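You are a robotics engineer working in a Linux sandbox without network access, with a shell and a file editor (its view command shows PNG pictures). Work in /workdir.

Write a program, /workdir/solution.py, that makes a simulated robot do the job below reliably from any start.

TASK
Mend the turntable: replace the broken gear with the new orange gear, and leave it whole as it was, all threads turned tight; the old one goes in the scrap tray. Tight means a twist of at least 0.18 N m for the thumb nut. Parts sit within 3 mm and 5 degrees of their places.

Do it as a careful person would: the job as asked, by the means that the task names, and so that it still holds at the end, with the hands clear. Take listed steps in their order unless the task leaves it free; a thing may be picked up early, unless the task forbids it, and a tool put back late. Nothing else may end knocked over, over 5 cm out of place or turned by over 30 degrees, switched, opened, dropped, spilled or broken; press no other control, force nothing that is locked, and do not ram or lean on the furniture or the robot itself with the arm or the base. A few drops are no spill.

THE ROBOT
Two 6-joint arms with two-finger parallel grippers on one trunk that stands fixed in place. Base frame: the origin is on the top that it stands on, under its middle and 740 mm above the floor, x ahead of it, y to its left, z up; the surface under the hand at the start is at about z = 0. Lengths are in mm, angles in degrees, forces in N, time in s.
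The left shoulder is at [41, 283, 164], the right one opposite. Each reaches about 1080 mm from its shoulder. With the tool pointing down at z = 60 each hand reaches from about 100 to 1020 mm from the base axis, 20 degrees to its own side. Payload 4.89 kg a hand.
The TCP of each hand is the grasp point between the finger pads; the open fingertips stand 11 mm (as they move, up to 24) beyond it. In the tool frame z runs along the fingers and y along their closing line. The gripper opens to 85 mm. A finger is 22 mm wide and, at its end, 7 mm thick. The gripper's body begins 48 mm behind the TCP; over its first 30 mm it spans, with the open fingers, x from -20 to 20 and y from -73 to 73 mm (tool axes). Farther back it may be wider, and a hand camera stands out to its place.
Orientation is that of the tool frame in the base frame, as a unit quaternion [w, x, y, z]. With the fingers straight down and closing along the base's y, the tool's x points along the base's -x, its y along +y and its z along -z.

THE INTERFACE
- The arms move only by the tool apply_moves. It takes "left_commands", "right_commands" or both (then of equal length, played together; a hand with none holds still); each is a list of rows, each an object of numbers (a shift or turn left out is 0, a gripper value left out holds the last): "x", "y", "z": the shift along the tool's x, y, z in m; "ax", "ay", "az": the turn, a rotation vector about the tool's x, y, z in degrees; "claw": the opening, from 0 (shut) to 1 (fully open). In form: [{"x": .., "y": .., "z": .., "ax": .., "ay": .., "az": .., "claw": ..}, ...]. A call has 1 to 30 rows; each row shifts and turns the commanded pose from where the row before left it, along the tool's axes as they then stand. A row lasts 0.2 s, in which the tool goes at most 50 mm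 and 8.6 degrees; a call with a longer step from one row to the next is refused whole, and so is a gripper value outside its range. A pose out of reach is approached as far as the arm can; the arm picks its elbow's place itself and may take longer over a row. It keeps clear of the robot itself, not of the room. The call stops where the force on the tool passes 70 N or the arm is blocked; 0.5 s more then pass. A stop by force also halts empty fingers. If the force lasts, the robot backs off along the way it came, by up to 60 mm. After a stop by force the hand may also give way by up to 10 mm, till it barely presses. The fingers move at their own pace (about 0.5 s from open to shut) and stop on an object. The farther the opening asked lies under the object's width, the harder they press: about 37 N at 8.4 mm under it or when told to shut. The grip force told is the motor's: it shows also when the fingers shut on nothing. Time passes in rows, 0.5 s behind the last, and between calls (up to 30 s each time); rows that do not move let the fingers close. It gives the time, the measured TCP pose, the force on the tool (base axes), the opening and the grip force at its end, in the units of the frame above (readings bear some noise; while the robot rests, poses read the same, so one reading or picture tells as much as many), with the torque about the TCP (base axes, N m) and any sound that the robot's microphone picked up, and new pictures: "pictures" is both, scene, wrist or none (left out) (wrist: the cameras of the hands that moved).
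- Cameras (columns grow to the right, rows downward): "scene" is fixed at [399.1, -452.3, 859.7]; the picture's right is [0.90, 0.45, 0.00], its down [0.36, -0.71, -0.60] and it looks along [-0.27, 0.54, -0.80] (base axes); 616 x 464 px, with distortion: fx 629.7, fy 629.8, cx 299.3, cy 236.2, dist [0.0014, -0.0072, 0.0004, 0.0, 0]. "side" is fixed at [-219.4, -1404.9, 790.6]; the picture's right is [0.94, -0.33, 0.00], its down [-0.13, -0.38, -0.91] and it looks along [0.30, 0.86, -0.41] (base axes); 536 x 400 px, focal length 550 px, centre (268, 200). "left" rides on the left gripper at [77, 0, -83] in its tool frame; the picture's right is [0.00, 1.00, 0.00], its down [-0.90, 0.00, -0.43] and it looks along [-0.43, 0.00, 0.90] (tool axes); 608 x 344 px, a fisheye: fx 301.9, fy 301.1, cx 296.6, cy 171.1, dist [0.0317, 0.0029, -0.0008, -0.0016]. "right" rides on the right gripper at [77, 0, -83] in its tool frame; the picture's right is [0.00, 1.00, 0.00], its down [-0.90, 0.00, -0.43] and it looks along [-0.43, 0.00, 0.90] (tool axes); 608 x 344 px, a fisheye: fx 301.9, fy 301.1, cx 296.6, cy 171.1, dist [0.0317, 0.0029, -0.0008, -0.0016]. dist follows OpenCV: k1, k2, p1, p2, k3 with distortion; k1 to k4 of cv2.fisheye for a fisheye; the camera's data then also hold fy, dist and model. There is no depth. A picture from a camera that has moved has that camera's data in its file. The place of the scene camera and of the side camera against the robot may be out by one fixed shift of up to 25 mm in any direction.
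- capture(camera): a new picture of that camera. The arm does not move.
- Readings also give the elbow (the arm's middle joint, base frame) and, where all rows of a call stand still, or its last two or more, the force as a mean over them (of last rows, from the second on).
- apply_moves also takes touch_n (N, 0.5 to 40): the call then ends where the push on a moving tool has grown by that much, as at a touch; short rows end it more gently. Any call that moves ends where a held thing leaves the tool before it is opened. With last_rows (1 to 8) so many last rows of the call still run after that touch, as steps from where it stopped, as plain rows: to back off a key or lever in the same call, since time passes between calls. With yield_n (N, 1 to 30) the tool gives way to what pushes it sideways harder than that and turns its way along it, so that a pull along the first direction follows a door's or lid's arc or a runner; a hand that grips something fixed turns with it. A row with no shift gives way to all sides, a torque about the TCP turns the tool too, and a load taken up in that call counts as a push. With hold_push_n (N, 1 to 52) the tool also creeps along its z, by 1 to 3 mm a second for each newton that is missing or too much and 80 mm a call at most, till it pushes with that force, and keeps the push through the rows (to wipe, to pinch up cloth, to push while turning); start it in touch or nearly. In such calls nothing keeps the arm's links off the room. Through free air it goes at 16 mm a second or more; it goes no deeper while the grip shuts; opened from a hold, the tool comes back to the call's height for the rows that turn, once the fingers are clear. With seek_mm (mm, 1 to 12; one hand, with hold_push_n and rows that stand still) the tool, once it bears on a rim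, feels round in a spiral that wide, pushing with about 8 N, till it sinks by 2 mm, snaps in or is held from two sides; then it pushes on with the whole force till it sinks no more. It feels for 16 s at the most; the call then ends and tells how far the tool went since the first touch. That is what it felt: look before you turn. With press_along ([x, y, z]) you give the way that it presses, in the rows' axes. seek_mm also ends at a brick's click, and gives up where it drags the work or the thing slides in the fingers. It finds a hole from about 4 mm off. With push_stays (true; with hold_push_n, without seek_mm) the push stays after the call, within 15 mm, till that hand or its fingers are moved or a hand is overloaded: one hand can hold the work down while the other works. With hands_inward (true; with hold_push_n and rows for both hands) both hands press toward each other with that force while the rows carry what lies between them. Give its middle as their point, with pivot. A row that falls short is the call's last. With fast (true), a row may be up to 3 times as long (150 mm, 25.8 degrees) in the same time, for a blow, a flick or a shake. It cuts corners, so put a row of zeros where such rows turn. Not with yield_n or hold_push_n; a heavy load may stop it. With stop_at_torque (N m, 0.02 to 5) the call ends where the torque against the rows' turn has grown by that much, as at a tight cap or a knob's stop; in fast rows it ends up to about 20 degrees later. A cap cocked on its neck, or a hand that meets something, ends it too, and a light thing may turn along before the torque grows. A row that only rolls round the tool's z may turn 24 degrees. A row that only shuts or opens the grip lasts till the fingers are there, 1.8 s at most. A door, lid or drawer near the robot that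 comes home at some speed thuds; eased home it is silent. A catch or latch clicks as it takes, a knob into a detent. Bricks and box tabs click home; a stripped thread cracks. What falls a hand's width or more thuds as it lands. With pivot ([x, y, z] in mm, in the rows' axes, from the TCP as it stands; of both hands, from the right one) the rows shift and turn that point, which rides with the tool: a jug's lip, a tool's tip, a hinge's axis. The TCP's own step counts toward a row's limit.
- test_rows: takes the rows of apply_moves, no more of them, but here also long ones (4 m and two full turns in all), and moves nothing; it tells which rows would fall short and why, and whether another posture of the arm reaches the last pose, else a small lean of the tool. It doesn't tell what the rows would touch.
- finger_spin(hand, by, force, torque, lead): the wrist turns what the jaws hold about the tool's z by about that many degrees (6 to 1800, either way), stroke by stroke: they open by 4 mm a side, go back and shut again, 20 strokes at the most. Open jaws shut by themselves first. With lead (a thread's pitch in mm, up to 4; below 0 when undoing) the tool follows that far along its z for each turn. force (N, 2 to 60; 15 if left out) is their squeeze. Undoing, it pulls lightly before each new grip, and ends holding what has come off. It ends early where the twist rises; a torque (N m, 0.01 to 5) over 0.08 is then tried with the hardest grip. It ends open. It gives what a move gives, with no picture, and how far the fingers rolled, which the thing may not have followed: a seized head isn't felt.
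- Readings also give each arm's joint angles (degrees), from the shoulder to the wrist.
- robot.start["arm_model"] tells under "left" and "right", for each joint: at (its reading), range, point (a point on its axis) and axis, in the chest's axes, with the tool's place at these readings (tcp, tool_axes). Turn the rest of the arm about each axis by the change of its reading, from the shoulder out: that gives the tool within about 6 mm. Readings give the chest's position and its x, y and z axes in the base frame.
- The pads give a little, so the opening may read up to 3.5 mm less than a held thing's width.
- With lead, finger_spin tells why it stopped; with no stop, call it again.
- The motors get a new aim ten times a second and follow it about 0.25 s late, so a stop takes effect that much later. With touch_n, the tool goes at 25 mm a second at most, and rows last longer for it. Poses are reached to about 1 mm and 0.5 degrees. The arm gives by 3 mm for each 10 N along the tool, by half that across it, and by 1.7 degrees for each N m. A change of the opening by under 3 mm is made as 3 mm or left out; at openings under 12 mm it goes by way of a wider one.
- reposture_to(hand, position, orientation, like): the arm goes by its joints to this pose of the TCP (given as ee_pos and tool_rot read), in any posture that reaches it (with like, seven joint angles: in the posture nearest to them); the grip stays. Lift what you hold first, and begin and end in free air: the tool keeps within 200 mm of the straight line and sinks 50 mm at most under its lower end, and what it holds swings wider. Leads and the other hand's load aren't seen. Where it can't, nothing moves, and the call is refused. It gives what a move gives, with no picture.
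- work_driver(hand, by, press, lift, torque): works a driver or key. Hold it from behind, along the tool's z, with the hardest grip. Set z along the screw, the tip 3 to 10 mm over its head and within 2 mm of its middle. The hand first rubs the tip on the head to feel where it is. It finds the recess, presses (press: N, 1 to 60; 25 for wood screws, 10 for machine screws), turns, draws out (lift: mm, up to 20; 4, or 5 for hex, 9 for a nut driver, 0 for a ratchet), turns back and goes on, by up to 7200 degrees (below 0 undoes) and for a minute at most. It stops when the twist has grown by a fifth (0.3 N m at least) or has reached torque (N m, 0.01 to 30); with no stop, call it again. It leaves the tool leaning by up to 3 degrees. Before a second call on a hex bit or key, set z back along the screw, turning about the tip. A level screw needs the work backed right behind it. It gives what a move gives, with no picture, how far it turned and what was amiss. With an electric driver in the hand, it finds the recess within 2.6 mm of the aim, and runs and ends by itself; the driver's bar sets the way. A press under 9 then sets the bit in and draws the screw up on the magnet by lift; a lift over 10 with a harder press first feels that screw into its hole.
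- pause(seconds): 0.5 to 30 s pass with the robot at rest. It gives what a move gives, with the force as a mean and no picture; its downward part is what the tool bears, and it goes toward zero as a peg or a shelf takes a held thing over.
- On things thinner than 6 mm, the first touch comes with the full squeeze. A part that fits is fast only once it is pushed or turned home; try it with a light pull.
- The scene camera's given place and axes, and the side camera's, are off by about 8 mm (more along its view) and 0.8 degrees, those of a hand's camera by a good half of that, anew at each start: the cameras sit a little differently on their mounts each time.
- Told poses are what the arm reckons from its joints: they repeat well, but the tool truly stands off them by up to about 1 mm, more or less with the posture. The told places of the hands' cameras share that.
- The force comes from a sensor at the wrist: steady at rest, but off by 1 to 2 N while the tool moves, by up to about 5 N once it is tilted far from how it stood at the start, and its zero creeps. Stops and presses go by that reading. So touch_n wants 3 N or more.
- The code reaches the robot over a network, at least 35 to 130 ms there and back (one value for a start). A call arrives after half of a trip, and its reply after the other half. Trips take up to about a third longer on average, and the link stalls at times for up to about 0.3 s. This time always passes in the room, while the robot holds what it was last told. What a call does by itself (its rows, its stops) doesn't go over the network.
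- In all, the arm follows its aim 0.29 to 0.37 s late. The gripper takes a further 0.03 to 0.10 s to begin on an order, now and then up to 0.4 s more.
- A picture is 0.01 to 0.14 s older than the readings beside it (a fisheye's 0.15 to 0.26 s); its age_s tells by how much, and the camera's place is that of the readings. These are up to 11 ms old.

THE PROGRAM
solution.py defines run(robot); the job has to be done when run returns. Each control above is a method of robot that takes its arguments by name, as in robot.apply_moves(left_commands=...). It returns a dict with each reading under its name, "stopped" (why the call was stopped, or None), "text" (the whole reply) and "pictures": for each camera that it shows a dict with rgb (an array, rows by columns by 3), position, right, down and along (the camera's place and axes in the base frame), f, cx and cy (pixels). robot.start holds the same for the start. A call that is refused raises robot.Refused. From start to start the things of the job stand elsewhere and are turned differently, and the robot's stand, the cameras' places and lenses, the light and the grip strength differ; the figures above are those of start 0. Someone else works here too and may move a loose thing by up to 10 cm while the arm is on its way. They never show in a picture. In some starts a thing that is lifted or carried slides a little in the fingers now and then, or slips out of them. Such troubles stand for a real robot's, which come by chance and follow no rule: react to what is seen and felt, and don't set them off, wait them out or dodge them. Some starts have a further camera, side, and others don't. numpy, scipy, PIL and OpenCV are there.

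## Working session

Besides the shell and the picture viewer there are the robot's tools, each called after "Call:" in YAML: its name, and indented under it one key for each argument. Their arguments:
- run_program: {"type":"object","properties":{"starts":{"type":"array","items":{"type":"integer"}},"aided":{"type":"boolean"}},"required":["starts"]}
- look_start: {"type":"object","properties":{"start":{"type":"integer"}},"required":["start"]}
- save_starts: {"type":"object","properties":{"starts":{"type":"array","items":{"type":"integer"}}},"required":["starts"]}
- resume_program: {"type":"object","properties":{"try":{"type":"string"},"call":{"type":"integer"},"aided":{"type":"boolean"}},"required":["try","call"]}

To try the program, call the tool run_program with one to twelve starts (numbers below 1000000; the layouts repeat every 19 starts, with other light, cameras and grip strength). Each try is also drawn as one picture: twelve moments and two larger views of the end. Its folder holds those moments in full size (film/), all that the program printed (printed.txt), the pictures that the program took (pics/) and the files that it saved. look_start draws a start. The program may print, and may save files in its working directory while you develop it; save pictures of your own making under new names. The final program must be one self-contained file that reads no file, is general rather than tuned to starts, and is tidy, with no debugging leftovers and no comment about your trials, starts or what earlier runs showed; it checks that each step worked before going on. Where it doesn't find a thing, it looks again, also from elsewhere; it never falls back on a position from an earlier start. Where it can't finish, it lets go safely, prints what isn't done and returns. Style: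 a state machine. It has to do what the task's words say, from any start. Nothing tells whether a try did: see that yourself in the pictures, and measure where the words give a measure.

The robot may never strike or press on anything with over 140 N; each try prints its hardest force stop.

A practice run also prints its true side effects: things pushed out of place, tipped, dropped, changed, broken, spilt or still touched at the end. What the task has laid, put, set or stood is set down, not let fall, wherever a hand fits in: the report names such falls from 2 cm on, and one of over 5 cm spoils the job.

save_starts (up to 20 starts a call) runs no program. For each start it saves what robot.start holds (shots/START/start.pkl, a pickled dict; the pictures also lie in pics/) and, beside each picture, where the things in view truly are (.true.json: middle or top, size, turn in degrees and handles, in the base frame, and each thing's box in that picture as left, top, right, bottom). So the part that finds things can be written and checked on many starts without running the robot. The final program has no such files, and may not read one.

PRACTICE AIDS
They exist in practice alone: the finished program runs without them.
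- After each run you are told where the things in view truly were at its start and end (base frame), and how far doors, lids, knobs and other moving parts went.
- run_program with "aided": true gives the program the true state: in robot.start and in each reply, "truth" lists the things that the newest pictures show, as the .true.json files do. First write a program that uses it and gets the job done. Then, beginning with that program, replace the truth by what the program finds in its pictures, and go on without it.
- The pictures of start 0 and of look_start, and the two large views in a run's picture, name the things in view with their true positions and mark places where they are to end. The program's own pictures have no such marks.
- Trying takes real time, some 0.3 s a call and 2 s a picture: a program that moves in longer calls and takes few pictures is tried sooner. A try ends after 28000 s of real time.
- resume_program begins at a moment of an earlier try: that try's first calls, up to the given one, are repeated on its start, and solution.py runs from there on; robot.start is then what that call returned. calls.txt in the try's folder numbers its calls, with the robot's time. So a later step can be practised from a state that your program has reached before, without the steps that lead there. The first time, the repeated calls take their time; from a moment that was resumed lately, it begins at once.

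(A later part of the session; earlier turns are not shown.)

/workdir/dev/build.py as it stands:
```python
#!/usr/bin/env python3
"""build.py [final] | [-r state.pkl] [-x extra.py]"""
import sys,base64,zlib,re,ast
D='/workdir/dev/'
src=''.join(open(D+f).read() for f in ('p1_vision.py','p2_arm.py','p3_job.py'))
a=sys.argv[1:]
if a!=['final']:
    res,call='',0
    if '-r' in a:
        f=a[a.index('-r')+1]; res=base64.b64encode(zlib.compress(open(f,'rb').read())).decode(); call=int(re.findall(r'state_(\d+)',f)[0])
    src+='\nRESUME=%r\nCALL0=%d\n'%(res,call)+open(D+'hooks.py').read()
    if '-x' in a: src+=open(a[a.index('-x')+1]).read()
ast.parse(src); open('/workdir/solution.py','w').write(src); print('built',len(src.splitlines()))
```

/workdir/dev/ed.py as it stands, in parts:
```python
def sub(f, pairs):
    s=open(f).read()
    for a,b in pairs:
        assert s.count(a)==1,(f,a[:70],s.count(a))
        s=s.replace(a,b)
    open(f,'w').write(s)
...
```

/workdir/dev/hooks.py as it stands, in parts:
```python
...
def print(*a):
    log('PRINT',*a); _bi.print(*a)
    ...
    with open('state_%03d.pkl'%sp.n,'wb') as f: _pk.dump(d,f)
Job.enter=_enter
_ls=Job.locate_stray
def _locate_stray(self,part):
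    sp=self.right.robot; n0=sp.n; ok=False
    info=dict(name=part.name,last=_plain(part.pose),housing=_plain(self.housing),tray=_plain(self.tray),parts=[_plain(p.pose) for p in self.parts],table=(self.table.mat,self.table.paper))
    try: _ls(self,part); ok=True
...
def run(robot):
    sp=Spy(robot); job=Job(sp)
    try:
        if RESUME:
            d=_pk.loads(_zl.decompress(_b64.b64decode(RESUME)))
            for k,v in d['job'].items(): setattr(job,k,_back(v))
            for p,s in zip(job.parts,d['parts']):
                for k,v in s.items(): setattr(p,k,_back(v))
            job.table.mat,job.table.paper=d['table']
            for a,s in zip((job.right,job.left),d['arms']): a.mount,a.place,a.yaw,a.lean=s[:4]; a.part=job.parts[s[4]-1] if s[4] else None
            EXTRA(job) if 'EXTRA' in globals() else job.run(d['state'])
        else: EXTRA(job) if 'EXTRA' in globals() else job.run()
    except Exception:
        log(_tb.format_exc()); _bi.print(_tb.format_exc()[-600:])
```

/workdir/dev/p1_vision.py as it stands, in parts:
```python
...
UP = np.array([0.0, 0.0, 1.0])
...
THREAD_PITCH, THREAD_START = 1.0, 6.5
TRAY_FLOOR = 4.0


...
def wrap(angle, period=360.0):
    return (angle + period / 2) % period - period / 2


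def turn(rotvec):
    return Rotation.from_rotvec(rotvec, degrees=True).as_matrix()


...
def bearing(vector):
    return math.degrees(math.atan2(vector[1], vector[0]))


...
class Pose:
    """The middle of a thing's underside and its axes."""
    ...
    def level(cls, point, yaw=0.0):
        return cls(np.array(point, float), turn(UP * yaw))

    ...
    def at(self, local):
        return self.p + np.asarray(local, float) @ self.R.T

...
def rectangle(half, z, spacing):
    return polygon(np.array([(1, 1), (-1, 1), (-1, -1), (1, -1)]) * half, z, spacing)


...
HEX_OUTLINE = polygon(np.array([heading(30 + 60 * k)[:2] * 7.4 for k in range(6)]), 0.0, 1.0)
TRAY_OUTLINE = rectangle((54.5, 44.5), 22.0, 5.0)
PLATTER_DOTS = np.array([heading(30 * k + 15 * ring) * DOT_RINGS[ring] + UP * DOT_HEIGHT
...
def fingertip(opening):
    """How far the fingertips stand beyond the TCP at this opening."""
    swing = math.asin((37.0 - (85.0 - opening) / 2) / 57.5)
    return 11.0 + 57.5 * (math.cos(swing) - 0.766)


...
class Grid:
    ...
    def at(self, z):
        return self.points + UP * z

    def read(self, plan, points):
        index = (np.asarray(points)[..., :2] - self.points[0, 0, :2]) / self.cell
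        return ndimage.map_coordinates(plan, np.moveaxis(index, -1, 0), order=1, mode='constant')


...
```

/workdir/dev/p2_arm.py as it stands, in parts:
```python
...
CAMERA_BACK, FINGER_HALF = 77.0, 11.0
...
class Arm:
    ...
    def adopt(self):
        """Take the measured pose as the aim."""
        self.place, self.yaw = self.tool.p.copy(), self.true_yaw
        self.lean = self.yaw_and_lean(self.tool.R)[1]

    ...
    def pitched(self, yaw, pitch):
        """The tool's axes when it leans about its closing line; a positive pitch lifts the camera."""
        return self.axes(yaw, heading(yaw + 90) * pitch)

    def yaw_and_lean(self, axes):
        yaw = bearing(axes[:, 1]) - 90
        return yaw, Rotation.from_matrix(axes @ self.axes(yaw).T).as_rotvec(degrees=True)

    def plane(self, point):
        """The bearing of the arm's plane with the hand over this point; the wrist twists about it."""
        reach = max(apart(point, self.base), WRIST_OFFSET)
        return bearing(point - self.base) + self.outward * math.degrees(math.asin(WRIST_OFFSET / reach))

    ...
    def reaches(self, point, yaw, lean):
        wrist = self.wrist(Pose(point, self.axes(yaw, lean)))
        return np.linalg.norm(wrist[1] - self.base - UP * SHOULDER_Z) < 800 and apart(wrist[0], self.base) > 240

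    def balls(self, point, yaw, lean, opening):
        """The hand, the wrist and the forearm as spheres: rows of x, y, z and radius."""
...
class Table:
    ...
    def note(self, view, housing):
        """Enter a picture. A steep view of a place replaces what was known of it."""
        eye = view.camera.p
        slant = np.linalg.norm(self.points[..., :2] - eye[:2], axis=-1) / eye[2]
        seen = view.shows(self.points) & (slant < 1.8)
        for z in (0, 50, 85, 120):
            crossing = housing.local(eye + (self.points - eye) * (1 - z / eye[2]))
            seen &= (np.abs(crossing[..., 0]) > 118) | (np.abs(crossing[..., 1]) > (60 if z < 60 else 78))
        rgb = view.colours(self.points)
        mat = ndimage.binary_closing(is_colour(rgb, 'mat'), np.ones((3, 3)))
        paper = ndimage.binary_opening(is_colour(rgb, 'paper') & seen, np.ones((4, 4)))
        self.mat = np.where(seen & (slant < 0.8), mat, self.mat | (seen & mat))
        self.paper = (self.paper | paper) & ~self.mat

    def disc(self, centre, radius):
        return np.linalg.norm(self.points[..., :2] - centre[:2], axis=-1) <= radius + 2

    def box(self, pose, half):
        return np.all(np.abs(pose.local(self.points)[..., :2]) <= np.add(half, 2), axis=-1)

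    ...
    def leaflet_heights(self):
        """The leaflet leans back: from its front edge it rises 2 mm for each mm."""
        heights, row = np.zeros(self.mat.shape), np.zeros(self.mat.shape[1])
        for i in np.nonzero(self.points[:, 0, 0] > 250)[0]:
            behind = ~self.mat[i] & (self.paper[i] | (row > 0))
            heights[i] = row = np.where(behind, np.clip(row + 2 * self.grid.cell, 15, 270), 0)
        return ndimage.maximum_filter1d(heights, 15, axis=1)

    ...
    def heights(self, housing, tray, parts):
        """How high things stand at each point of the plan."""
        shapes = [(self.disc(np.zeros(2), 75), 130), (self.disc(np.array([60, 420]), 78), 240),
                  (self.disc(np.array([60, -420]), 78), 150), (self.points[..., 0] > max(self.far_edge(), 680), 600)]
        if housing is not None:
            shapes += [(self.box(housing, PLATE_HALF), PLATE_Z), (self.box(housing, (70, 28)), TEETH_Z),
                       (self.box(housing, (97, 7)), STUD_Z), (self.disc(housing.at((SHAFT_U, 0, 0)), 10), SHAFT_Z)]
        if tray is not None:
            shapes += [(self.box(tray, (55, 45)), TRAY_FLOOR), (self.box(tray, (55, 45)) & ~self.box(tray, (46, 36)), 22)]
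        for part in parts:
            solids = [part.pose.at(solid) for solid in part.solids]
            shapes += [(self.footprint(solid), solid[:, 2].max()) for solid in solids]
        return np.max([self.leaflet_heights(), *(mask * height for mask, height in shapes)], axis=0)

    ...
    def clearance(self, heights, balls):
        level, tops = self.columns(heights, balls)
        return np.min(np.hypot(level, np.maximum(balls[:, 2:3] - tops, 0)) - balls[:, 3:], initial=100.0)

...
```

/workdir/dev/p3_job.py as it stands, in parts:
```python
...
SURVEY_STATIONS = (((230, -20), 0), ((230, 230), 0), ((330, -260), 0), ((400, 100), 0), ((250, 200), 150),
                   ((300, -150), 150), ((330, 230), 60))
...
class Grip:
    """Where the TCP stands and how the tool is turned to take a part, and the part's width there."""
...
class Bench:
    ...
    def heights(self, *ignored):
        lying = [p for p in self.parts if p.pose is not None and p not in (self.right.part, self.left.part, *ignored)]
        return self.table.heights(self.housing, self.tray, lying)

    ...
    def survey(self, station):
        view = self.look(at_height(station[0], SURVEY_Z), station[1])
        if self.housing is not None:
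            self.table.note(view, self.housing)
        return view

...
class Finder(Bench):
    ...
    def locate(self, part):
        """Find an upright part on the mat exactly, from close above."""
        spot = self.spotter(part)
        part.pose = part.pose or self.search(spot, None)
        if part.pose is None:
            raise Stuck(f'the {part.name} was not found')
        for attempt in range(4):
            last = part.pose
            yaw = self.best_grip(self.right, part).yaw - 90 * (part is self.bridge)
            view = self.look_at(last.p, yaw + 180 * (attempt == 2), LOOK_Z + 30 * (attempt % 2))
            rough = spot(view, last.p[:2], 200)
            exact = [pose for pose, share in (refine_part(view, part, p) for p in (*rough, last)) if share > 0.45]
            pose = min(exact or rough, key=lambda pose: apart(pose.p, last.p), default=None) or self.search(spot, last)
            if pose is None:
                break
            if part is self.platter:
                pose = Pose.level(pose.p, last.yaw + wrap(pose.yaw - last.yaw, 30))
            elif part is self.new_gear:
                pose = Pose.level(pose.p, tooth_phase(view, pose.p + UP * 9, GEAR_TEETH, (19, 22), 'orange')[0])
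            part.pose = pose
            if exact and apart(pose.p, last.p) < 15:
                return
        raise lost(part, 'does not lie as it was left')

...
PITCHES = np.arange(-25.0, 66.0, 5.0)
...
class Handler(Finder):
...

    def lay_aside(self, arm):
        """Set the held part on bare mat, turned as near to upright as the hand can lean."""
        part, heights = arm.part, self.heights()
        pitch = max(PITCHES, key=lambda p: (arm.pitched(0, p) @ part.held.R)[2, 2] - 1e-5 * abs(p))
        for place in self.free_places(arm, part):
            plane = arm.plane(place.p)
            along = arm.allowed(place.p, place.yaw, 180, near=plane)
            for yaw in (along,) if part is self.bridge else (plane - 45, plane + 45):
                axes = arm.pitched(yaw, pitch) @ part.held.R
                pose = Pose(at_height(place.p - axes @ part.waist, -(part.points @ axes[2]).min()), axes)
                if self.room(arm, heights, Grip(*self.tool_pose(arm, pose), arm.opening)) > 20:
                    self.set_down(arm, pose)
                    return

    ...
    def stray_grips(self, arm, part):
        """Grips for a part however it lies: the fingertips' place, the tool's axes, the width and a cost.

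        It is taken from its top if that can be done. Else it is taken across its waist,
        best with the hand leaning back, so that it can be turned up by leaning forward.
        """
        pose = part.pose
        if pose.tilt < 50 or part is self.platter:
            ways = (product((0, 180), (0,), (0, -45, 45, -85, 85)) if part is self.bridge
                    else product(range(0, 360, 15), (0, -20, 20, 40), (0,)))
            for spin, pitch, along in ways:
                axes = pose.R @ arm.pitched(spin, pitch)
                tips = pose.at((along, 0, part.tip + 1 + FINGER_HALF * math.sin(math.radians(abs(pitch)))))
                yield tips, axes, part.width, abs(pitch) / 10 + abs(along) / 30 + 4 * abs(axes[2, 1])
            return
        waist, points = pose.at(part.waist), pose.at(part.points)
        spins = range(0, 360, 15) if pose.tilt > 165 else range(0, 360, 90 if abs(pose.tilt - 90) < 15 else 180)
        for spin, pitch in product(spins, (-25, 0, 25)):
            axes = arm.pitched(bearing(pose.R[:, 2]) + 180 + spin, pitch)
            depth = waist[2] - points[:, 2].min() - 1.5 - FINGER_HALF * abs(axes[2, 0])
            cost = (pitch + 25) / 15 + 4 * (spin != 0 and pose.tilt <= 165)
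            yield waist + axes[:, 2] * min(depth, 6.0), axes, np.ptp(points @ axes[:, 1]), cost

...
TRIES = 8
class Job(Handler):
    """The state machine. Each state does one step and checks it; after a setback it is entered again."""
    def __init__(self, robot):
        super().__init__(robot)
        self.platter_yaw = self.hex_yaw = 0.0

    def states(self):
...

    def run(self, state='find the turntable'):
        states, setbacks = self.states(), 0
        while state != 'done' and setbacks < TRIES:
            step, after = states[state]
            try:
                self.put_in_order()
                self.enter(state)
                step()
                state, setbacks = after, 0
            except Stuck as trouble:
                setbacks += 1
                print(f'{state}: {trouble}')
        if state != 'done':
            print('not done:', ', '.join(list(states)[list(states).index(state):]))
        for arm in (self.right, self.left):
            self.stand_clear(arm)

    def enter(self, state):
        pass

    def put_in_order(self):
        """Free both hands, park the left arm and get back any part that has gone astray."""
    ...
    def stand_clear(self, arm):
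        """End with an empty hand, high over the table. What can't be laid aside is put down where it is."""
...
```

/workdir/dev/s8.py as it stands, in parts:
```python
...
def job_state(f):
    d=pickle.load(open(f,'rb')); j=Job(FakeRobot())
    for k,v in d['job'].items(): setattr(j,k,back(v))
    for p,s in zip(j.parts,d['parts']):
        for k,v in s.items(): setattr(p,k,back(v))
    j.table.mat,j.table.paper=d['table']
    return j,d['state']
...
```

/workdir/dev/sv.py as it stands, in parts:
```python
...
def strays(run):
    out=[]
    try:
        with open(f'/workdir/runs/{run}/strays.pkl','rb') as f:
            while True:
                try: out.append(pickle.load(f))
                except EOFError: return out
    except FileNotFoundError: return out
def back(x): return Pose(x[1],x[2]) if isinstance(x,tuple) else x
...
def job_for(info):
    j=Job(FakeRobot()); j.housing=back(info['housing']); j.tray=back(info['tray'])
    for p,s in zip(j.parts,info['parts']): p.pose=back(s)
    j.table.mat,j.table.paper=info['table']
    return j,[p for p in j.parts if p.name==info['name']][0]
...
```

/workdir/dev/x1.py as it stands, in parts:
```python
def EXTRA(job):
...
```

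View /workdir/runs/018_start63/film/11_1827s.png

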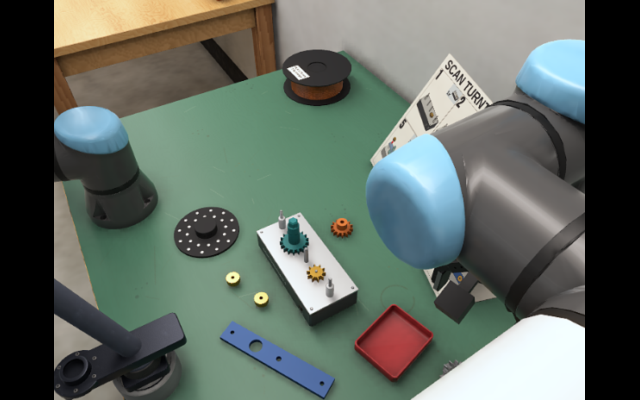

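View /workdir/runs/018_start66/film.png

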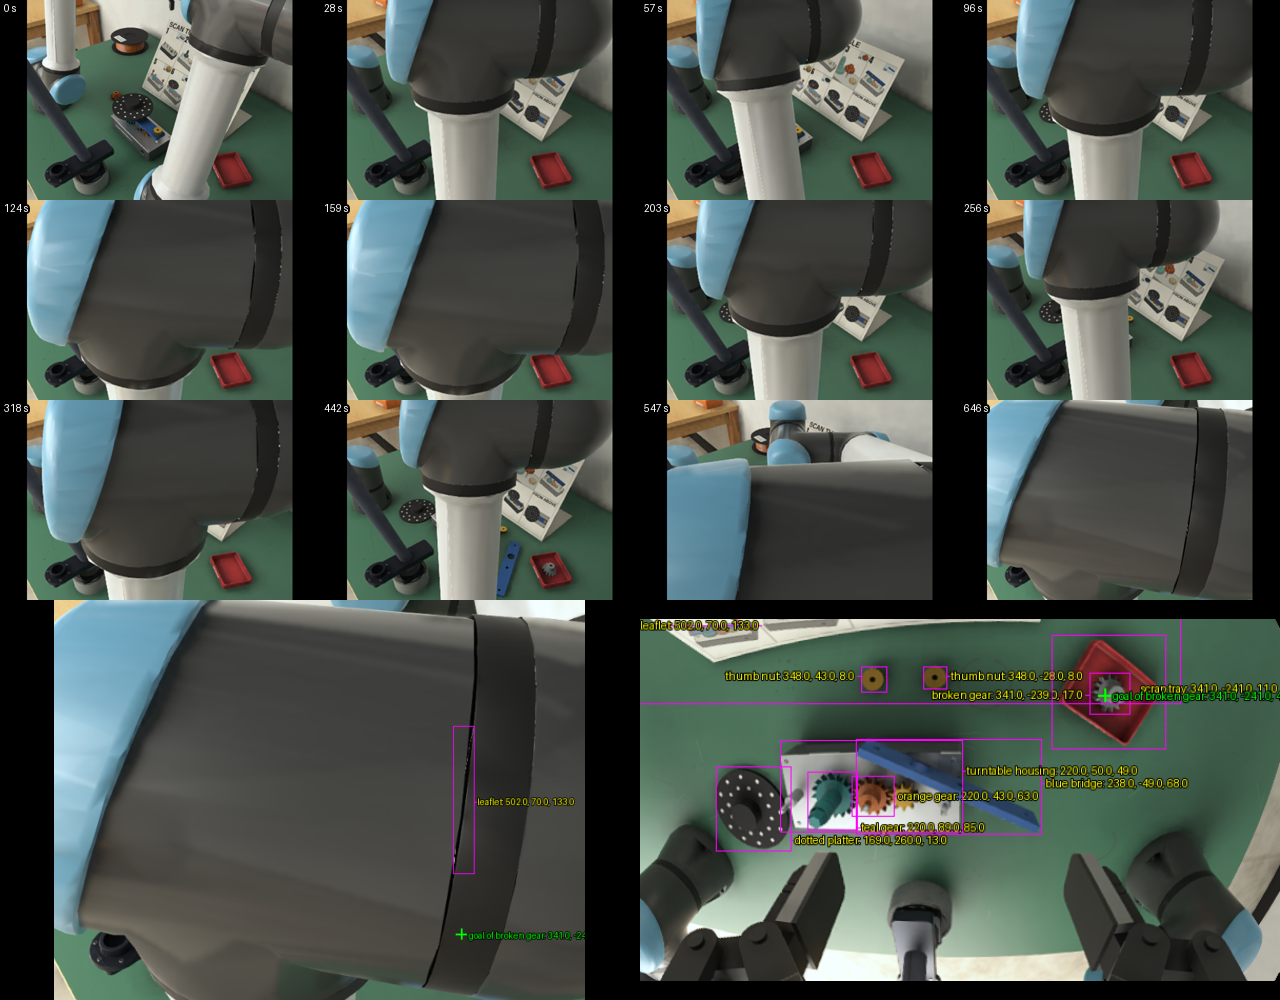

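```bash
cd /workdir/dev; cat s8.py; cat sv.py | head -60; cat ed.py; cat lint.py
```

```text
from sv import *
import sys
def job_state(f):
    d=pickle.load(open(f,'rb')); j=Job(FakeRobot())
    for k,v in d['job'].items(): setattr(j,k,back(v))
    for p,s in zip(j.parts,d['parts']):
        for k,v in s.items(): setattr(p,k,back(v))
    j.table.mat,j.table.paper=d['table']
    return j,d['state']
if __name__=='__main__':
  for run in sorted(sum((glob.glob('/workdir/runs/'+a+'_*') for a in sys.argv[1:]),[])):
    out=[];seen=set()
    for f in sorted(glob.glob(run+'/state_*.pkl')):
        j,s=job_state(f)
        p={'fit the new gear':j.new_gear,'fit the bridge':j.bridge,'fit the far nut':j.far_nut,'fit the near nut':j.near_nut,'fit the platter':j.platter}.get(s)
        if p is None or p.pose is None or s in seen: continue
        seen.add(s)
        g=j.best_grip(j.right,p); out.append('%s(%d,%d) %.0f'%(p.name[:3],*p.pose.p[:2],j.room(j.right,j.heights(p),g)))
    print(run.split('/')[-1],*out)
from rv import *
def strays(run):
    out=[]
    try:
        with open(f'/workdir/runs/{run}/strays.pkl','rb') as f:
            while True:
                try: out.append(pickle.load(f))
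                except EOFError: return out
    except FileNotFoundError: return out
def back(x): return Pose(x[1],x[2]) if isinstance(x,tuple) else x
class FakeRobot:
    start=pickle.load(open('/workdir/shots/0/start.pkl','rb'))
def job_for(info):
    j=Job(FakeRobot()); j.housing=back(info['housing']); j.tray=back(info['tray'])
    for p,s in zip(j.parts,info['parts']): p.pose=back(s)
    j.table.mat,j.table.paper=info['table']
    return j,[p for p in j.parts if p.name==info['name']][0]
TRUE={'platter':'dotted platter','bridge':'blue bridge','near nut':'thumb nut','far nut':'thumb nut','broken gear':'broken gear','new gear':'orange gear'}
def crop(v,c,half=40,scale=4,mask=None,items=()):
    q=v.project(np.array(c,float)); x,y=int(q[0]),int(q[1])
    im=v.rgb[:,:,::-1].clip(0,255).astype(np.uint8)
    im=cv2.copyMakeBorder(im,400,400,400,400,0)[y+400-half:y+400+half,x+400-half:x+400+half]
    im=cv2.resize(im,None,fx=scale,fy=scale,interpolation=cv2.INTER_CUBIC)
    if mask is not None:
        m=cv2.copyMakeBorder(mask.astype(np.uint8),400,400,400,400,0)[y+400-half:y+400+half,x+400-half:x+400+half]
        m=cv2.resize(m,None,fx=scale,fy=scale,interpolation=cv2.INTER_NEAREST)
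        cv2.drawContours(im,cv2.findContours(m,cv2.RETR_LIST,cv2.CHAIN_APPROX_NONE)[0],-1,(255,0,255),1)
    for P in items:
        for q in v.project(P): cv2.circle(im,tuple(int(t) for t in (q-[x-half,y-half]+.5)*scale),1,(0,0,255),-1)
    return im
def load_views(d):
    vs=[]
    for f,p,R,o,m in d['views']:
        j=json.load(open(f[:-4]+'.json')); j['rgb']=cv2.imread(f)[:,:,::-1].copy(); vs.append(View(j,Pose(p,R),o,m))
    return vs
def sub(f, pairs):
    s=open(f).read()
    for a,b in pairs:
        assert s.count(a)==1,(f,a[:70],s.count(a))
        s=s.replace(a,b)
    open(f,'w').write(s)
def cut(f,a,b,new):
    s=open(f).read(); i=s.index(a); j=s.index(b,i) if b else len(s)
    open(f,'w').write(s[:i]+new+s[j:])
"""undefined names / unused names / long lines in solution.py"""
import ast,builtins,sys,re,collections
src=open('/workdir/solution.py').read(); t=ast.parse(src)
defined=set(dir(builtins))
for n in ast.walk(t):
    if isinstance(n,(ast.FunctionDef,ast.ClassDef)): defined.add(n.name)
    elif isinstance(n,ast.Name) and isinstance(n.ctx,ast.Store): defined.add(n.id)
    elif isinstance(n,ast.arg): defined.add(n.arg)
    elif isinstance(n,ast.alias): defined.add((n.asname or n.name).split('.')[0])
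    elif isinstance(n,ast.ExceptHandler) and n.name: defined.add(n.name)
print('undefined',{n.id for n in ast.walk(t) if isinstance(n,ast.Name)}-defined)
attrs={n.name for n in ast.walk(t) if isinstance(n,ast.FunctionDef)}|{n.attr for n in ast.walk(t) if isinstance(n,ast.Attribute) and isinstance(n.ctx,ast.Store)}|defined
print('self attrs',{n.attr for n in ast.walk(t) if isinstance(n,ast.Attribute) and isinstance(n.value,ast.Name) and n.value.id in('self','arm','part') }-attrs)
core=src.split('\nRESUME=')[0]; c=collections.Counter(re.findall(r'\w+',core))
print('unused',[n for n in attrs-set(dir(builtins)) if c[n]==1 and not n.startswith('__')])
print('long',[i+1 for i,l in enumerate(core.split('\n')) if len(l)>120], 'lines',core.count('\n'))
```

```bash
cd /workdir/dev; cat > s11.py <<'E'
from sv import *
import sys
run=sys.argv[1]; k=int(sys.argv[2])
st=strays(run); print(len(st))
n0,n1,info=st[k+1]
j,part=job_for(info); part.pose=back(info['last']); print(n0,part.name,part.pose.p,part.pose.tilt,bearing(part.pose.R[:,2]),'tray',j.tray.p,j.tray.yaw)
arm=j.right; H=j.heights(part)
for tips,axes,width,cost in j.stray_grips(arm,part):
    point=tips-axes[:,2]*fingertip(min(width,85)); yaw,lean=arm.yaw_and_lean(axes); tw=wrap(yaw-arm.plane(point))
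    g=Grip(point,arm.plane(point)+tw,lean,width); b=arm.balls(point,yaw,lean,min(width,85))
    bb=arm.balls(point,g.yaw,lean,min(width+18,85))
    cl=[j.table.clearance(H,bb[i:i+1]) for i in range(len(bb))]
    print('yaw %.0f tw %.0f lean %.0f w %.0f low %.1f'%(yaw,tw,np.linalg.norm(lean),width,(b[:,2]-b[:,3]).min()),'reach',arm.reaches(point,g.yaw,lean),'room %.1f ball %d'%(min(cl),np.argmin(cl)),np.round(bb[np.argmin(cl)]))
E
python3 s11.py 018_start63 3; python3 s11.py 018_start63 8;  python3 s11.py 018_start63 1; python3 s11.py 018_start66 2
```

```text
43
269 broken gear [ 449.22816261 -249.35579908   20.58061949] 113.39096954554819 133.68199676164758 tray [ 378.07407292 -148.3229237     0.        ] 13.913875963012263
yaw -46 tw -53 lean 25 w 45 low 9.3 reach True room -12.4 ball 11 [ 468. -212.   38.   13.]
yaw -46 tw -52 lean 0 w 45 low 12.2 reach True room -10.3 ball 11 [ 474. -218.   40.   13.]
yaw -46 tw -52 lean 25 w 45 low 9.3 reach True room -11.2 ball 0 [ 476. -278.  114.   42.]
yaw -226 tw 128 lean 25 w 45 low 9.3 reach True room -11.2 ball 0 [ 476. -278.  114.   42.]
yaw -226 tw 128 lean 0 w 45 low 12.2 reach True room -10.3 ball 6 [ 474. -218.   40.   13.]
yaw -226 tw 127 lean 25 w 45 low 9.3 reach True room -12.4 ball 6 [ 468. -212.   38.   13.]
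43
329 broken gear [ 426.65253    -256.09279128   25.03847843] 124.79887753998437 84.70017589873096 tray [ 378.07407292 -148.3229237     0.        ] 13.913875963012263
yaw -95 tw -102 lean 25 w 45 low 12.7 reach True room -12.8 ball 12 [ 478. -237.   63.   19.]
yaw -95 tw -101 lean 0 w 45 low 15.6 reach True room -14.6 ball 12 [ 476. -256.   67.   19.]
yaw -95 tw -100 lean 25 w 45 low 12.7 reach True room -11.4 ball 11 [ 466. -264.   41.   13.]
yaw 85 tw 80 lean 25 w 45 low 12.7 reach True room -11.4 ball 6 [ 466. -264.   41.   13.]
yaw 85 tw 79 lean 0 w 45 low 15.6 reach True room -14.6 ball 7 [ 476. -256.   67.   19.]
yaw 85 tw 78 lean 25 w 45 low 12.7 reach True room -12.8 ball 7 [ 478. -237.   63.   19.]
43
216 broken gear [340.80746068 -92.66982758  24.75954595] 127.80184308364615 148.1640072531373 tray [ 378.07407292 -148.3229237     0.        ] 13.913875963012263
yaw -32 tw -65 lean 25 w 45 low 12.2 reach True room -16.7 ball 13 [334. -30.  94.  23.]
yaw -32 tw -64 lean 0 w 45 low 15.1 reach True room -11.3 ball 11 [358. -57.  43.  13.]
yaw -32 tw -63 lean 25 w 45 low 12.2 reach True room -7.4 ball 11 [365. -61.  41.  13.]
yaw -212 tw 117 lean 25 w 45 low 12.2 reach True room -7.4 ball 6 [365. -61.  41.  13.]
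yaw -212 tw 116 lean 0 w 45 low 15.1 reach True room -11.3 ball 6 [358. -57.  43.  13.]
yaw -212 tw 115 lean 25 w 45 low 12.2 reach True room -16.7 ball 8 [334. -30.  94.  23.]
8
295 bridge [242.23792184 -50.97163455  68.37698793] 89.3720399410053 154.94250736585076 tray [ 341.02510215 -240.09177995    0.        ] 62.905814050997364
yaw -25 tw -71 lean 25 w 208 low 59.6 reach True room 0.2 ball 10 [252.  -4.  65.   5.]
yaw -25 tw -71 lean 0 w 208 low 62.4 reach True room 1.5 ball 10 [252.  -4.  67.   5.]
yaw -25 tw -70 lean 25 w 208 low 59.6 reach True room 4.3 ball 10 [252.  -4.  70.   5.]
yaw 65 tw 20 lean 25 w 9 low 59.6 reach True room -11.7 ball 11 [215. -47.  85.  13.]
yaw 65 tw 19 lean 0 w 9 low 62.4 reach True room -11.5 ball 11 [219. -40.  87.  13.]
yaw 65 tw 19 lean 25 w 9 low 59.6 reach True room -11.0 ball 11 [222. -33.  85.  13.]
yaw -205 tw 110 lean 25 w 208 low 59.6 reach True room 4.3 ball 4 [252.  -4.  70.   5.]
yaw -205 tw 109 lean 0 w 208 low 62.4 reach True room 1.5 ball 4 [252.  -4.  67.   5.]
yaw -205 tw 109 lean 25 w 208 low 59.6 reach True room 0.2 ball 4 [252.  -4.  65.   5.]
yaw -115 tw -161 lean 25 w 9 low 59.6 reach True room -11.0 ball 6 [222. -33.  85.  13.]
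yaw -115 tw -161 lean 0 w 9 low 62.4 reach True room -11.5 ball 6 [219. -40.  87.  13.]
yaw -115 tw -160 lean 25 w 9 low 59.6 reach True room -11.7 ball 6 [215. -47.  85.  13.]
```

```bash
cd /workdir/dev; cat > s12.py <<'E'
from sv import *
import sys
run=sys.argv[1]
st=strays(run); ims=[]
for k in map(int,sys.argv[2:]):
    n0,n1,info=st[k]
    j,part=job_for(info); part.pose=back(info['last'])
    H=j.heights(part); im=np.zeros(H.shape+(3,),np.uint8); im[j.table.mat]=(0,90,0); im[H>0]=(120,60,0); im[...,0]=np.where(H>0,np.clip(80+H,0,255),im[...,0]); im[j.table.paper]=(255,255,255)
    im[j.table.disc(part.pose.p,6)]=(0,0,255)
    ims.append(cv2.resize(im[::-1,::-1][:, 60:300],None,fx=2.5,fy=2.5,interpolation=cv2.INTER_NEAREST))
cv2.imwrite('/workdir/pics/v.png',np.hstack(ims))
E
python3 s12.py 018_start63 2 4
```

```text
(no output)
```

View /workdir/pics/v.png

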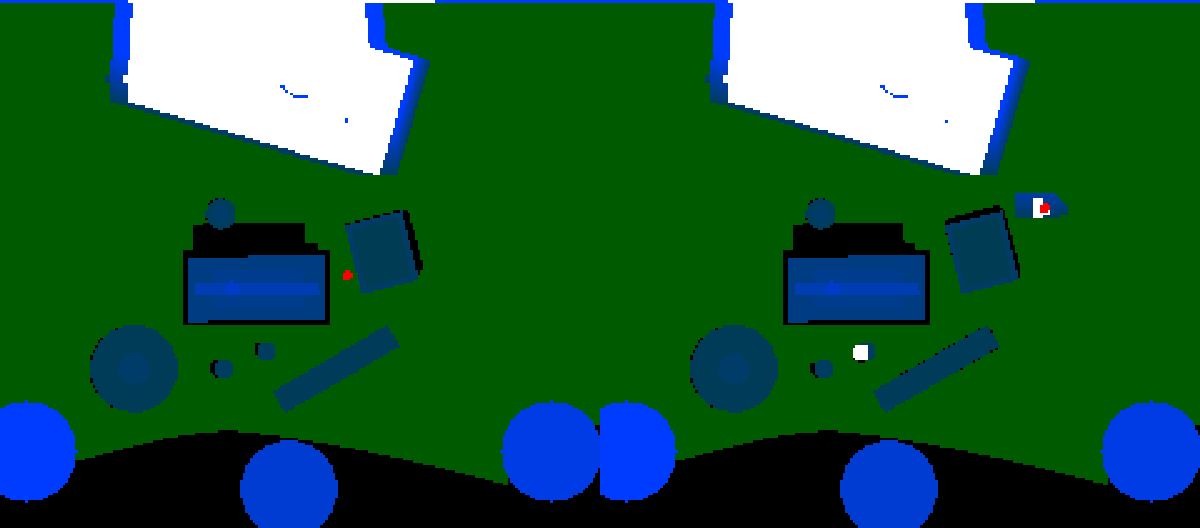

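```bash
cd /workdir/dev; cat > s13.py <<'E'
from s8 import *
for run in sorted(glob.glob('/workdir/runs/01[578]_*')):
    seen=set()
    for f in sorted(glob.glob(run+'/state_*.pkl')):
        j,s=job_state(f); t=j.table
        lab,n=ndimage.label(t.paper); sz=np.bincount(lab.ravel())
        for l in range(1,n+1):
            if sz[l]<=400:
                c=t.points[lab==l].mean(0)
                if c[0]<250 or c[0]>690: continue
                keep=t.paper.copy(); H=t.leaflet_heights(); t.paper=keep&(lab!=l); d=(H-t.leaflet_heights()); t.paper=keep
                if d.max()>20: seen.add('%d@(%d,%d)h%d'%(sz[l],c[0],c[1],d.max()))
    if seen: print(run[-11:],*sorted(seen))
E
python3 s13.py
```

```text
015_start38 393@(558,643)h270 395@(558,643)h270 70@(624,-628)h79
015_start39 152@(597,676)h270 178@(617,-677)h63 53@(679,-577)h79 66@(653,538)h95 76@(680,-577)h79
015_start40 21@(570,368)h71 26@(564,-147)h39 2@(498,-116)h23 2@(506,-120)h23 2@(678,468)h23 58@(619,-396)h79 67@(620,-395)h79 6@(520,-126)h31
015_start41 100@(626,-477)h103 114@(624,-473)h95 119@(624,-474)h103 8@(614,-454)h39
015_start42 26@(678,-488)h79 36@(679,-459)h79 37@(678,-459)h79 9@(676,-482)h39
015_start43 58@(598,483)h103 72@(618,-623)h95
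015_start44 148@(657,677)h270
015_start45 105@(568,-577)h31 5@(664,-426)h31 91@(673,-466)h95
015_start46 124@(658,678)h270
015_start47 199@(550,678)h270 237@(594,-676)h270 80@(620,-579)h95
017_start31 258@(659,633)h270 271@(658,635)h270
017_start32 22@(596,-612)h31
017_start33 214@(678,-620)h270 88@(620,-523)h95
017_start34 228@(656,635)h270
017_start35 107@(528,500)h270 10@(686,88)h39 199@(652,473)h215 27@(658,315)h63 28@(626,-619)h63 365@(557,638)h270 71@(621,-613)h71 75@(586,482)h63 75@(586,482)h79 78@(681,490)h215
017_start50 223@(656,630)h270
017_start51 18@(649,250)h55 70@(609,-623)h270
017_start52 28@(252,-610)h270
017_start53 240@(656,634)h270 246@(655,634)h270
017_start54 122@(528,504)h270 311@(666,471)h247 371@(557,642)h270 78@(623,-614)h87 91@(622,-612)h87 93@(589,488)h39
017_start55 141@(599,676)h270
017_start56 11@(511,368)h47 22@(543,386)h47 5@(492,359)h23 89@(641,463)h111
018_start57 367@(556,641)h270 57@(626,-625)h79
018_start58 142@(599,676)h270 163@(614,-675)h55 57@(650,534)h95 58@(650,534)h95 96@(674,-578)h95
018_start59 2@(566,372)h23 2@(574,376)h23 78@(618,-395)h87 85@(619,-395)h87
018_start60 140@(622,-471)h103 146@(622,-469)h103 3@(618,-437)h23
018_start61 73@(565,-576)h191 76@(677,-465)h95 89@(676,-469)h95
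018_start62 5@(410,181)h31 77@(602,483)h103 80@(629,-630)h79
018_start63 147@(656,676)h270 6@(562,-182)h31
018_start65 147@(656,675)h270
018_start66 141@(625,-579)h103 151@(544,679)h270 20@(644,-654)h247 6@(685,96)h47
018_start67 1@(624,592)h31
```

```bash
cd /workdir/dev; cp p1_vision.py bak_p1_018.py; cp p2_arm.py bak_p2_018.py; cp p3_job.py bak_p3_018.py
cat > e6.py <<'E'
from ed import *
sub('p2_arm.py',[
('''        """Enter a picture. A steep view of a place replaces what was known of it."""''',
 '''        """Enter a picture. A steep view of a place replaces what was known of it; small gleams are no paper."""'''),
('''        self.paper = (self.paper | paper) & ~self.mat
''','''        patches, _ = ndimage.label((self.paper | paper) & ~self.mat)
        self.paper = (patches > 0) & (np.bincount(patches.ravel())[patches] > 150)
'''),
('''            shapes += [(self.box(tray, (55, 45)), TRAY_FLOOR), (self.box(tray, (55, 45)) & ~self.box(tray, (46, 36)), 22)]
''','''            whole = self.box(tray, TRAY_HALF)
            shapes += [(whole, TRAY_FLOOR), (whole & ~self.box(tray, (46, 36)), TRAY_RIM)]
'''),
])
sub('p1_vision.py',[
('TRAY_FLOOR = 4.0\n','TRAY_HALF, TRAY_FLOOR, TRAY_RIM = (54.5, 44.5), 4.0, 22.0\n'),
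('rectangle((54.5, 44.5), 22.0, 5.0)','rectangle(TRAY_HALF, TRAY_RIM, 5.0)'),
])
sub('p3_job.py',[
('''    def lay_aside(self, arm):
        """Set the held part on bare mat, turned as near to upright as the hand can lean."""
        part, heights = arm.part, self.heights()
        pitch = max(PITCHES, key=lambda p: (arm.pitched(0, p) @ part.held.R)[2, 2] - 1e-5 * abs(p))
''','''    def righted(self, arm):
        """The held part's axes when the hand leans to bring it nearest to upright. A bridge on edge is tipped."""
        part = arm.part
        rolls, sag = ((0, -35, 35), 1) if part is self.bridge else ((0,), 0)
        options = [arm.axes(0, np.array([roll, pitch, 0])) @ part.held.R
                   for roll, pitch in product(rolls, sorted(PITCHES, key=abs))]
        return max(options, key=lambda axes: round(axes[2, 2] - sag * abs(axes[2, 0]), 3))

    def lay_aside(self, arm):
        """Set the held part on bare mat, as near to upright as can be."""
        part, heights, righted = arm.part, self.heights(), self.righted(arm)
'''),
("                axes = arm.pitched(yaw, pitch) @ part.held.R\n","                axes = turn(UP * yaw) @ righted\n"),
('''        pose = part.pose
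        if pose.tilt < 50 or part is self.platter:
            ways = (product((0, 180), (0,), (0, -45, 45, -85, 85)) if part is self.bridge
''','''        pose = part.pose
        places = (0, -45, 45, -85, 85) if part is self.bridge else (0,)
        if pose.tilt < 50 or part is self.platter:
            ways = (product((0, 180), (0,), places) if part is self.bridge
'''),
("else product(range(0, 360, 15), (0, -20, 20, 40), (0,)))","else product(range(0, 360, 15), (0, -20, 20, 40), places))"),
('''        waist, points = pose.at(part.waist), pose.at(part.points)
        spins = range(0, 360, 15) if pose.tilt > 165 else range(0, 360, 90 if abs(pose.tilt - 90) < 15 else 180)
        for spin, pitch in product(spins, (-25, 0, 25)):
            axes = arm.pitched(bearing(pose.R[:, 2]) + 180 + spin, pitch)
            depth = waist[2] - points[:, 2].min() - 1.5 - FINGER_HALF * abs(axes[2, 0])
            cost = (pitch + 25) / 15 + 4 * (spin != 0 and pose.tilt <= 165)
''','''        points, on_edge = pose.at(part.points), abs(pose.tilt - 90) < 15 or part is self.bridge
        spins = range(0, 360, 15 if pose.tilt > 165 else 90 if on_edge else 180)
        for spin, pitch, along in product(spins, (0,) if part is self.bridge else (-25, 0, 25), places):
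            waist = pose.at(part.waist + [along, 0, 0])
            axes = arm.pitched(bearing(pose.R[:, 2]) + 180 + spin, pitch)
            depth = waist[2] - points[:, 2].min() - 1.5 - FINGER_HALF * abs(axes[2, 0])
            cost = (pitch + 25) / 15 + abs(along) / 30 + 4 * (spin != 0 and pose.tilt <= 165)
'''),
('''        self.platter_yaw = self.hex_yaw = 0.0
''','''        self.state = 'find the turntable'
        self.platter_yaw = self.hex_yaw = 0.0
'''),
('''    def run(self, state='find the turntable'):
        states, setbacks = self.states(), 0
        while state != 'done' and setbacks < TRIES:
            step, after = states[state]
            try:
                self.put_in_order()
                self.enter(state)
                step()
                state, setbacks = after, 0
            except Stuck as trouble:
                setbacks += 1
                print(f'{state}: {trouble}')
        if state != 'done':
            print('not done:', ', '.join(list(states)[list(states).index(state):]))
        for arm in (self.right, self.left):
            self.stand_clear(arm)

    def enter(self, state):
        pass
''','''    def run(self):
        states, setbacks = self.states(), 0
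        while self.state != 'done' and setbacks < TRIES:
            step, after = states[self.state]
            try:
                self.put_in_order()
                step()
                self.state, setbacks = after, 0
            except Stuck as trouble:
                setbacks += 1
                print(f'{self.state}: {trouble}')
        if self.state != 'done':
            print('not done:', ', '.join(list(states)[list(states).index(self.state):]))
        for arm in (self.right, self.left):
            self.stand_clear(arm)
'''),
])
sub('hooks.py',[
("Job.enter=_enter\n","Job.enter=_enter\n_pio=Job.put_in_order\ndef _put(self): _pio(self); self.enter(self.state)\nJob.put_in_order=_put\n"),
("            EXTRA(job) if 'EXTRA' in globals() else job.run(d['state'])","            job.state=d['state']\n            EXTRA(job) if 'EXTRA' in globals() else job.run()"),
])
E
python3 e6.py && python3 build.py && python3 lint.py; python3 s11.py 018_start66 2 | awk '$8<75' | sort -k14 -n | tail -4; ls ../runs/018_start66/state_* ../runs/018_start63/state_*; grep -n "^ *28[5-8]\b" ../runs/018_start66/calls.txt | cut -c1-150; grep -n "^ *2[67][0-9]\b" ../runs/018_start63/calls.txt | cut -c1-100 | head -8
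```

```text
built 1959
undefined {'EXTRA'}
self attrs set()
unused ['job', 'Refused', 'arms']
long [] lines 1848
yaw -115 tw -158 lean 0 w 9 low 62.5 reach True room 19.0 ball 7 [190. -76. 111.  19.]
yaw 65 tw 22 lean 0 w 9 low 62.5 reach True room 19.0 ball 12 [190. -76. 111.  19.]
yaw -115 tw -155 lean 0 w 9 low 62.6 reach True room 53.7 ball 3 [235. -56. 179.  28.]
yaw 65 tw 25 lean 0 w 9 low 62.6 reach True room 54.1 ball 9 [ 189. -112.   68.    5.]
../runs/018_start63/state_004.pkl
../runs/018_start63/state_018.pkl
../runs/018_start63/state_026.pkl
../runs/018_start63/state_047.pkl
../runs/018_start63/state_105.pkl
../runs/018_start63/state_156.pkl
../runs/018_start63/state_178.pkl
../runs/018_start66/state_004.pkl
../runs/018_start66/state_018.pkl
../runs/018_start66/state_026.pkl
../runs/018_start66/state_048.pkl
../runs/018_start66/state_099.pkl
../runs/018_start66/state_151.pkl
../runs/018_start66/state_172.pkl
../runs/018_start66/state_193.pkl
../runs/018_start66/state_228.pkl
../runs/018_start66/state_254.pkl
285:285 551.1 s capture
286:286 554.9 s apply_moves
287:287 554.9 s capture
288:288 557.7 s apply_moves
260:260 546.3 s apply_moves
261:261 546.4 s capture
262:262 550.3 s apply_moves
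263:263 550.4 s capture
264:264 554.3 s apply_moves
265:265 554.4 s capture
266:266 561.1 s apply_moves
267:267 565.0 s apply_moves
```

```bash
cd /workdir/dev; mkdir -p tmp; cp ../runs/018_start66/state_254.pkl tmp/state_287.pkl
cat > x2.py <<'E'

def EXTRA(job):
    job.right.read(job.right.robot.start); job.right.adopt(); job.right.part=None
    job.bridge.astray=True; job.bridge.pose=Pose.level((238,-49,60),65)
    job.run()
E
python3 build.py -r tmp/state_287.pkl -x x2.py
```

```text
built 1964
```

Call:
resume_program:
  try: "018_start66"
  call: 287
  aided: true

```text
start 66: the program ran to its end; ended at 1056 s after 216 calls; force stops 0; side effects: none; picture: runs/019_start66/film.png
truly, at the start (base frame, mm): teal gear middle [220.0, 90.0, 85.0], turned -90.0 degrees; orange gear middle [272.0, 285.0, 13.0], turned 53.0 degrees; blue bridge middle [220.0, 50.0, 82.0], turned -90.0 degrees; dotted platter middle [220.0, 90.0, 120.0], turned -90.0 degrees; thumb nut middle [220.0, -40.0, 94.0], turned -90.0 degrees; broken gear middle [220.0, 43.0, 63.0], turned -90.0 degrees; scrap tray top [341.0, -241.0, 4.0], turned -117.0 degrees; leaflet middle [502.0, 70.0, 133.0], turned -87.0 degrees; stepper motor middle [600.0, -530.0, 31.0], turned -75.0 degrees; filament spool middle [570.0, 610.0, 32.0], turned -90.0 degrees; scrap tray middle [341.0, -241.0, 11.0], turned -117.0 degrees
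truly, at the end (base frame, mm): teal gear middle [219.0, 88.0, 85.0], turned -90.0 degrees; orange gear middle [219.0, 42.0, 63.0], turned -91.0 degrees; blue bridge middle [219.0, 48.0, 81.0], turned -90.0 degrees; dotted platter middle [219.0, 88.0, 120.0], turned -91.0 degrees; thumb nut middle [218.0, -42.0, 94.0], turned -33.0 degrees; broken gear middle [341.0, -239.0, 17.0], turned -90.0 degrees; scrap tray top [341.0, -241.0, 4.0], turned -117.0 degrees; turntable housing middle [219.0, 48.0, 49.0], turned -90.0 degrees; leaflet middle [502.0, 70.0, 133.0], turned -87.0 degrees
```

```bash
cd /workdir; grep -E "INJECT|STRAY|PRINT|stray_grip|lies_well|screw_down" runs/019_start66/log.txt | cut -c1-200 | head -30; awk '/stray_grip/{f=1} f{print; n++} n>26{exit}' runs/019_start66/log.txt | cut -c1-170
```

```text
STRAY bridge calls 287 295 est (238.21,-49.26,68.13) tilt 89 true [([238.0, -49.0, 68.0], 90)] cpu 3
  lies_well bridge => False
  stray_grip right bridge => G[(219.11,-90.01,86.57) 64.89 (0.00,0.00,-0.00) 9.33]
STRAY bridge calls 309 318 est (254.58,-153.09,4.83) tilt 0 true [([255.0, -153.0, 5.0], 180)] cpu 6
  lies_well bridge => True
  lies_well bridge => True
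  lies_well bridge => True
  lies_well far nut => True
  lies_well far nut => True
  screw_down far nut => 0.27
  lies_well near nut => True
  lies_well near nut => True
  screw_down near nut => 0.28
  lies_well platter => True
  lies_well platter => True
  stray_grip right bridge => G[(219.11,-90.01,86.57) 64.89 (0.00,0.00,-0.00) 9.33]
  #296 574.5 r n20 218.7 -90.5 121.7 y64.8 f 0.0 -0.1 0.3 mz 0.01 w 27.1 g0   
  #297 576.0 r n4 219.5 -89.5 122.5 y64.7 f -0.2 0.1 -0.2 mz 0.01 w 27.1 g0   
  #298 577.5 r n4 219.5 -89.5 122.6 y65.3 f -0.4 0.3 -0.3 mz 0.01 w 27.1 g0   
  #299 578.9 r n4 218.6 -90.2 122.6 y65.3 f -0.5 0.6 -0.1 mz 0.01 w 27.1 g0   
  #300 581.0 r n1 218.6 -90.3 86.8 y65.3 f -0.3 0.0 0.0 mz 0.02 w 27.1 g0 {'touch_n': 6}  
  #301 582.5 r n3 218.5 -90.3 86.9 y64.7 f -0.5 0.3 0.8 mz 0.02 w 8.9 g42   
  #302 583.8 r n1 219.5 -90.4 102.5 y64.7 f -0.5 0.0 -1.4 mz 0.02 w 8.9 g42 {'touch_n': 10}  
     inhand bridge (-45.74,0.05,18.55) dyaw -180 tilt 90
  #303 584.8 r n1 219.6 -90.2 104.1 y64.7 f -0.4 -0.8 -1.5 mz 0.0 w 8.9 g42 {'touch_n': 10}  
     inhand bridge (-45.52,0.05,19.15) dyaw -180 tilt 90
  #304 586.1 r n1 219.2 -90.5 145.6 y64.7 f 0.3 0.4 -1.5 mz -0.01 w 8.9 g42   
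     inhand bridge (-45.06,-0.61,18.65) dyaw -180 tilt 90
  #305 589.0 r n11 218.1 -180.0 67.3 y30.2 f -0.9 -1.1 -0.3 mz -0.13 w 8.9 g42   
     inhand bridge (-45.34,-0.10,18.76) dyaw 180 tilt 125
  #306 589.8 r n1 218.1 -180.5 58.2 y30.2 f -0.4 -1.9 -0.7 mz -0.13 w 8.9 g42   
     inhand bridge (-45.60,-0.22,19.72) dyaw 180 tilt 125
  #307 591.8 r n1 218.3 -179.8 32.9 y30.3 f -0.6 -1.6 1.4 mz -0.17 w 8.9 g42 {'touch_n': 3.5}  STOP the force on the tool 
     inhand bridge (-45.13,-0.48,19.05) dyaw 180 tilt 125
  #308 592.8 r n1 218.2 -179.8 32.8 y30.3 f -1.1 -1.6 0.6 mz -0.16 w 22.8 g0   
  #309 593.8 r n1 217.5 -180.1 51.7 y30.1 f -0.8 -1.8 -0.7 mz -0.16 w 22.8 g0   
  #310 595.0 r n1 217.5 -179.9 96.7 y30.2 f -0.9 -2.2 -0.8 mz -0.18 w 22.8 g0   
  #311 600.9 r n26 267.0 -88.9 199.4 y-103.6 f -0.6 0.1 -1.0 mz 0.0 w 85.2 g0   
  #313 604.8 r n15 193.6 -133.3 199.3 y-13.9 f 0.7 -0.4 -0.8 mz 0.0 w 85.2 g0   
  #315 608.8 r n15 238.4 -204.8 199.5 y76.2 f -0.5 0.4 -0.3 mz 0.0 w 85.2 g0   
  #317 612.7 r n15 311.4 -162.2 199.3 y-193.8 f -0.8 0.4 0.2 mz 0.02 w 85.2 g0   
  carve [S312 S314 S316 S318] bridge (252.21,-147.58,17.42) fn => [(255.51,-152.62,16.78)]
```

```bash
cd /workdir/dev; cp ../runs/018_start63/state_178.pkl tmp/state_239.pkl
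cat > x2.py <<'E'

def EXTRA(job):
    job.right.read(job.right.robot.start); job.right.adopt(); job.right.part=None
    job.old_gear.astray=True; job.old_gear.pose=Pose.level((441,-241,5),65)
    job.survey(SURVEY_STATIONS[2])
    job.run()
E
python3 build.py -r tmp/state_239.pkl -x x2.py
```

```text
built 1965
```

Call:
resume_program:
  try: "018_start63"
  call: 239
  aided: true

```text
start 63: the program ran to its end; ended at 1059 s after 254 calls; force stops 0; side effects: none; picture: runs/020_start63/film.png
truly, at the start (base frame, mm): teal gear middle [320.0, 90.0, 85.0], turned -90.0 degrees; orange gear middle [441.0, 109.0, 13.0], turned 62.0 degrees; blue bridge middle [320.0, 50.0, 82.0], turned -90.0 degrees; dotted platter middle [320.0, 90.0, 120.0], turned -90.0 degrees; thumb nut middle [320.0, 140.0, 94.0], turned -90.0 degrees; thumb nut middle [320.0, -40.0, 94.0], turned -90.0 degrees; broken gear middle [320.0, 43.0, 63.0], turned -90.0 degrees; scrap tray top [378.0, -149.0, 4.0], turned -166.0 degrees; scrap tray middle [378.0, -149.0, 11.0], turned -166.0 degrees; leaflet middle [648.0, 30.0, 133.0], turned -106.0 degrees; turntable housing middle [320.0, 50.0, 49.0], turned -90.0 degrees; filament spool middle [670.0, 610.0, 32.0], turned -90.0 degrees; stepper motor middle [700.0, -530.0, 31.0], turned -75.0 degrees
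truly, at the end (base frame, mm): teal gear middle [319.0, 91.0, 85.0], turned -89.0 degrees; orange gear middle [320.0, 44.0, 63.0], turned 40.0 degrees; blue bridge middle [320.0, 50.0, 81.0], turned -89.0 degrees; dotted platter middle [320.0, 91.0, 120.0], turned -90.0 degrees; thumb nut middle [319.0, 141.0, 94.0], turned -13.0 degrees; thumb nut middle [321.0, -39.0, 94.0], turned 46.0 degrees; broken gear middle [379.0, -157.0, 17.0], turned 98.0 degrees; scrap tray top [379.0, -154.0, 4.0], turned -164.0 degrees; turntable housing middle [320.0, 51.0, 49.0], turned -89.0 degrees; scrap tray middle [379.0, -154.0, 11.0], turned -164.0 degrees; leaflet middle [648.0, 30.0, 133.0], turned -106.0 degrees
```

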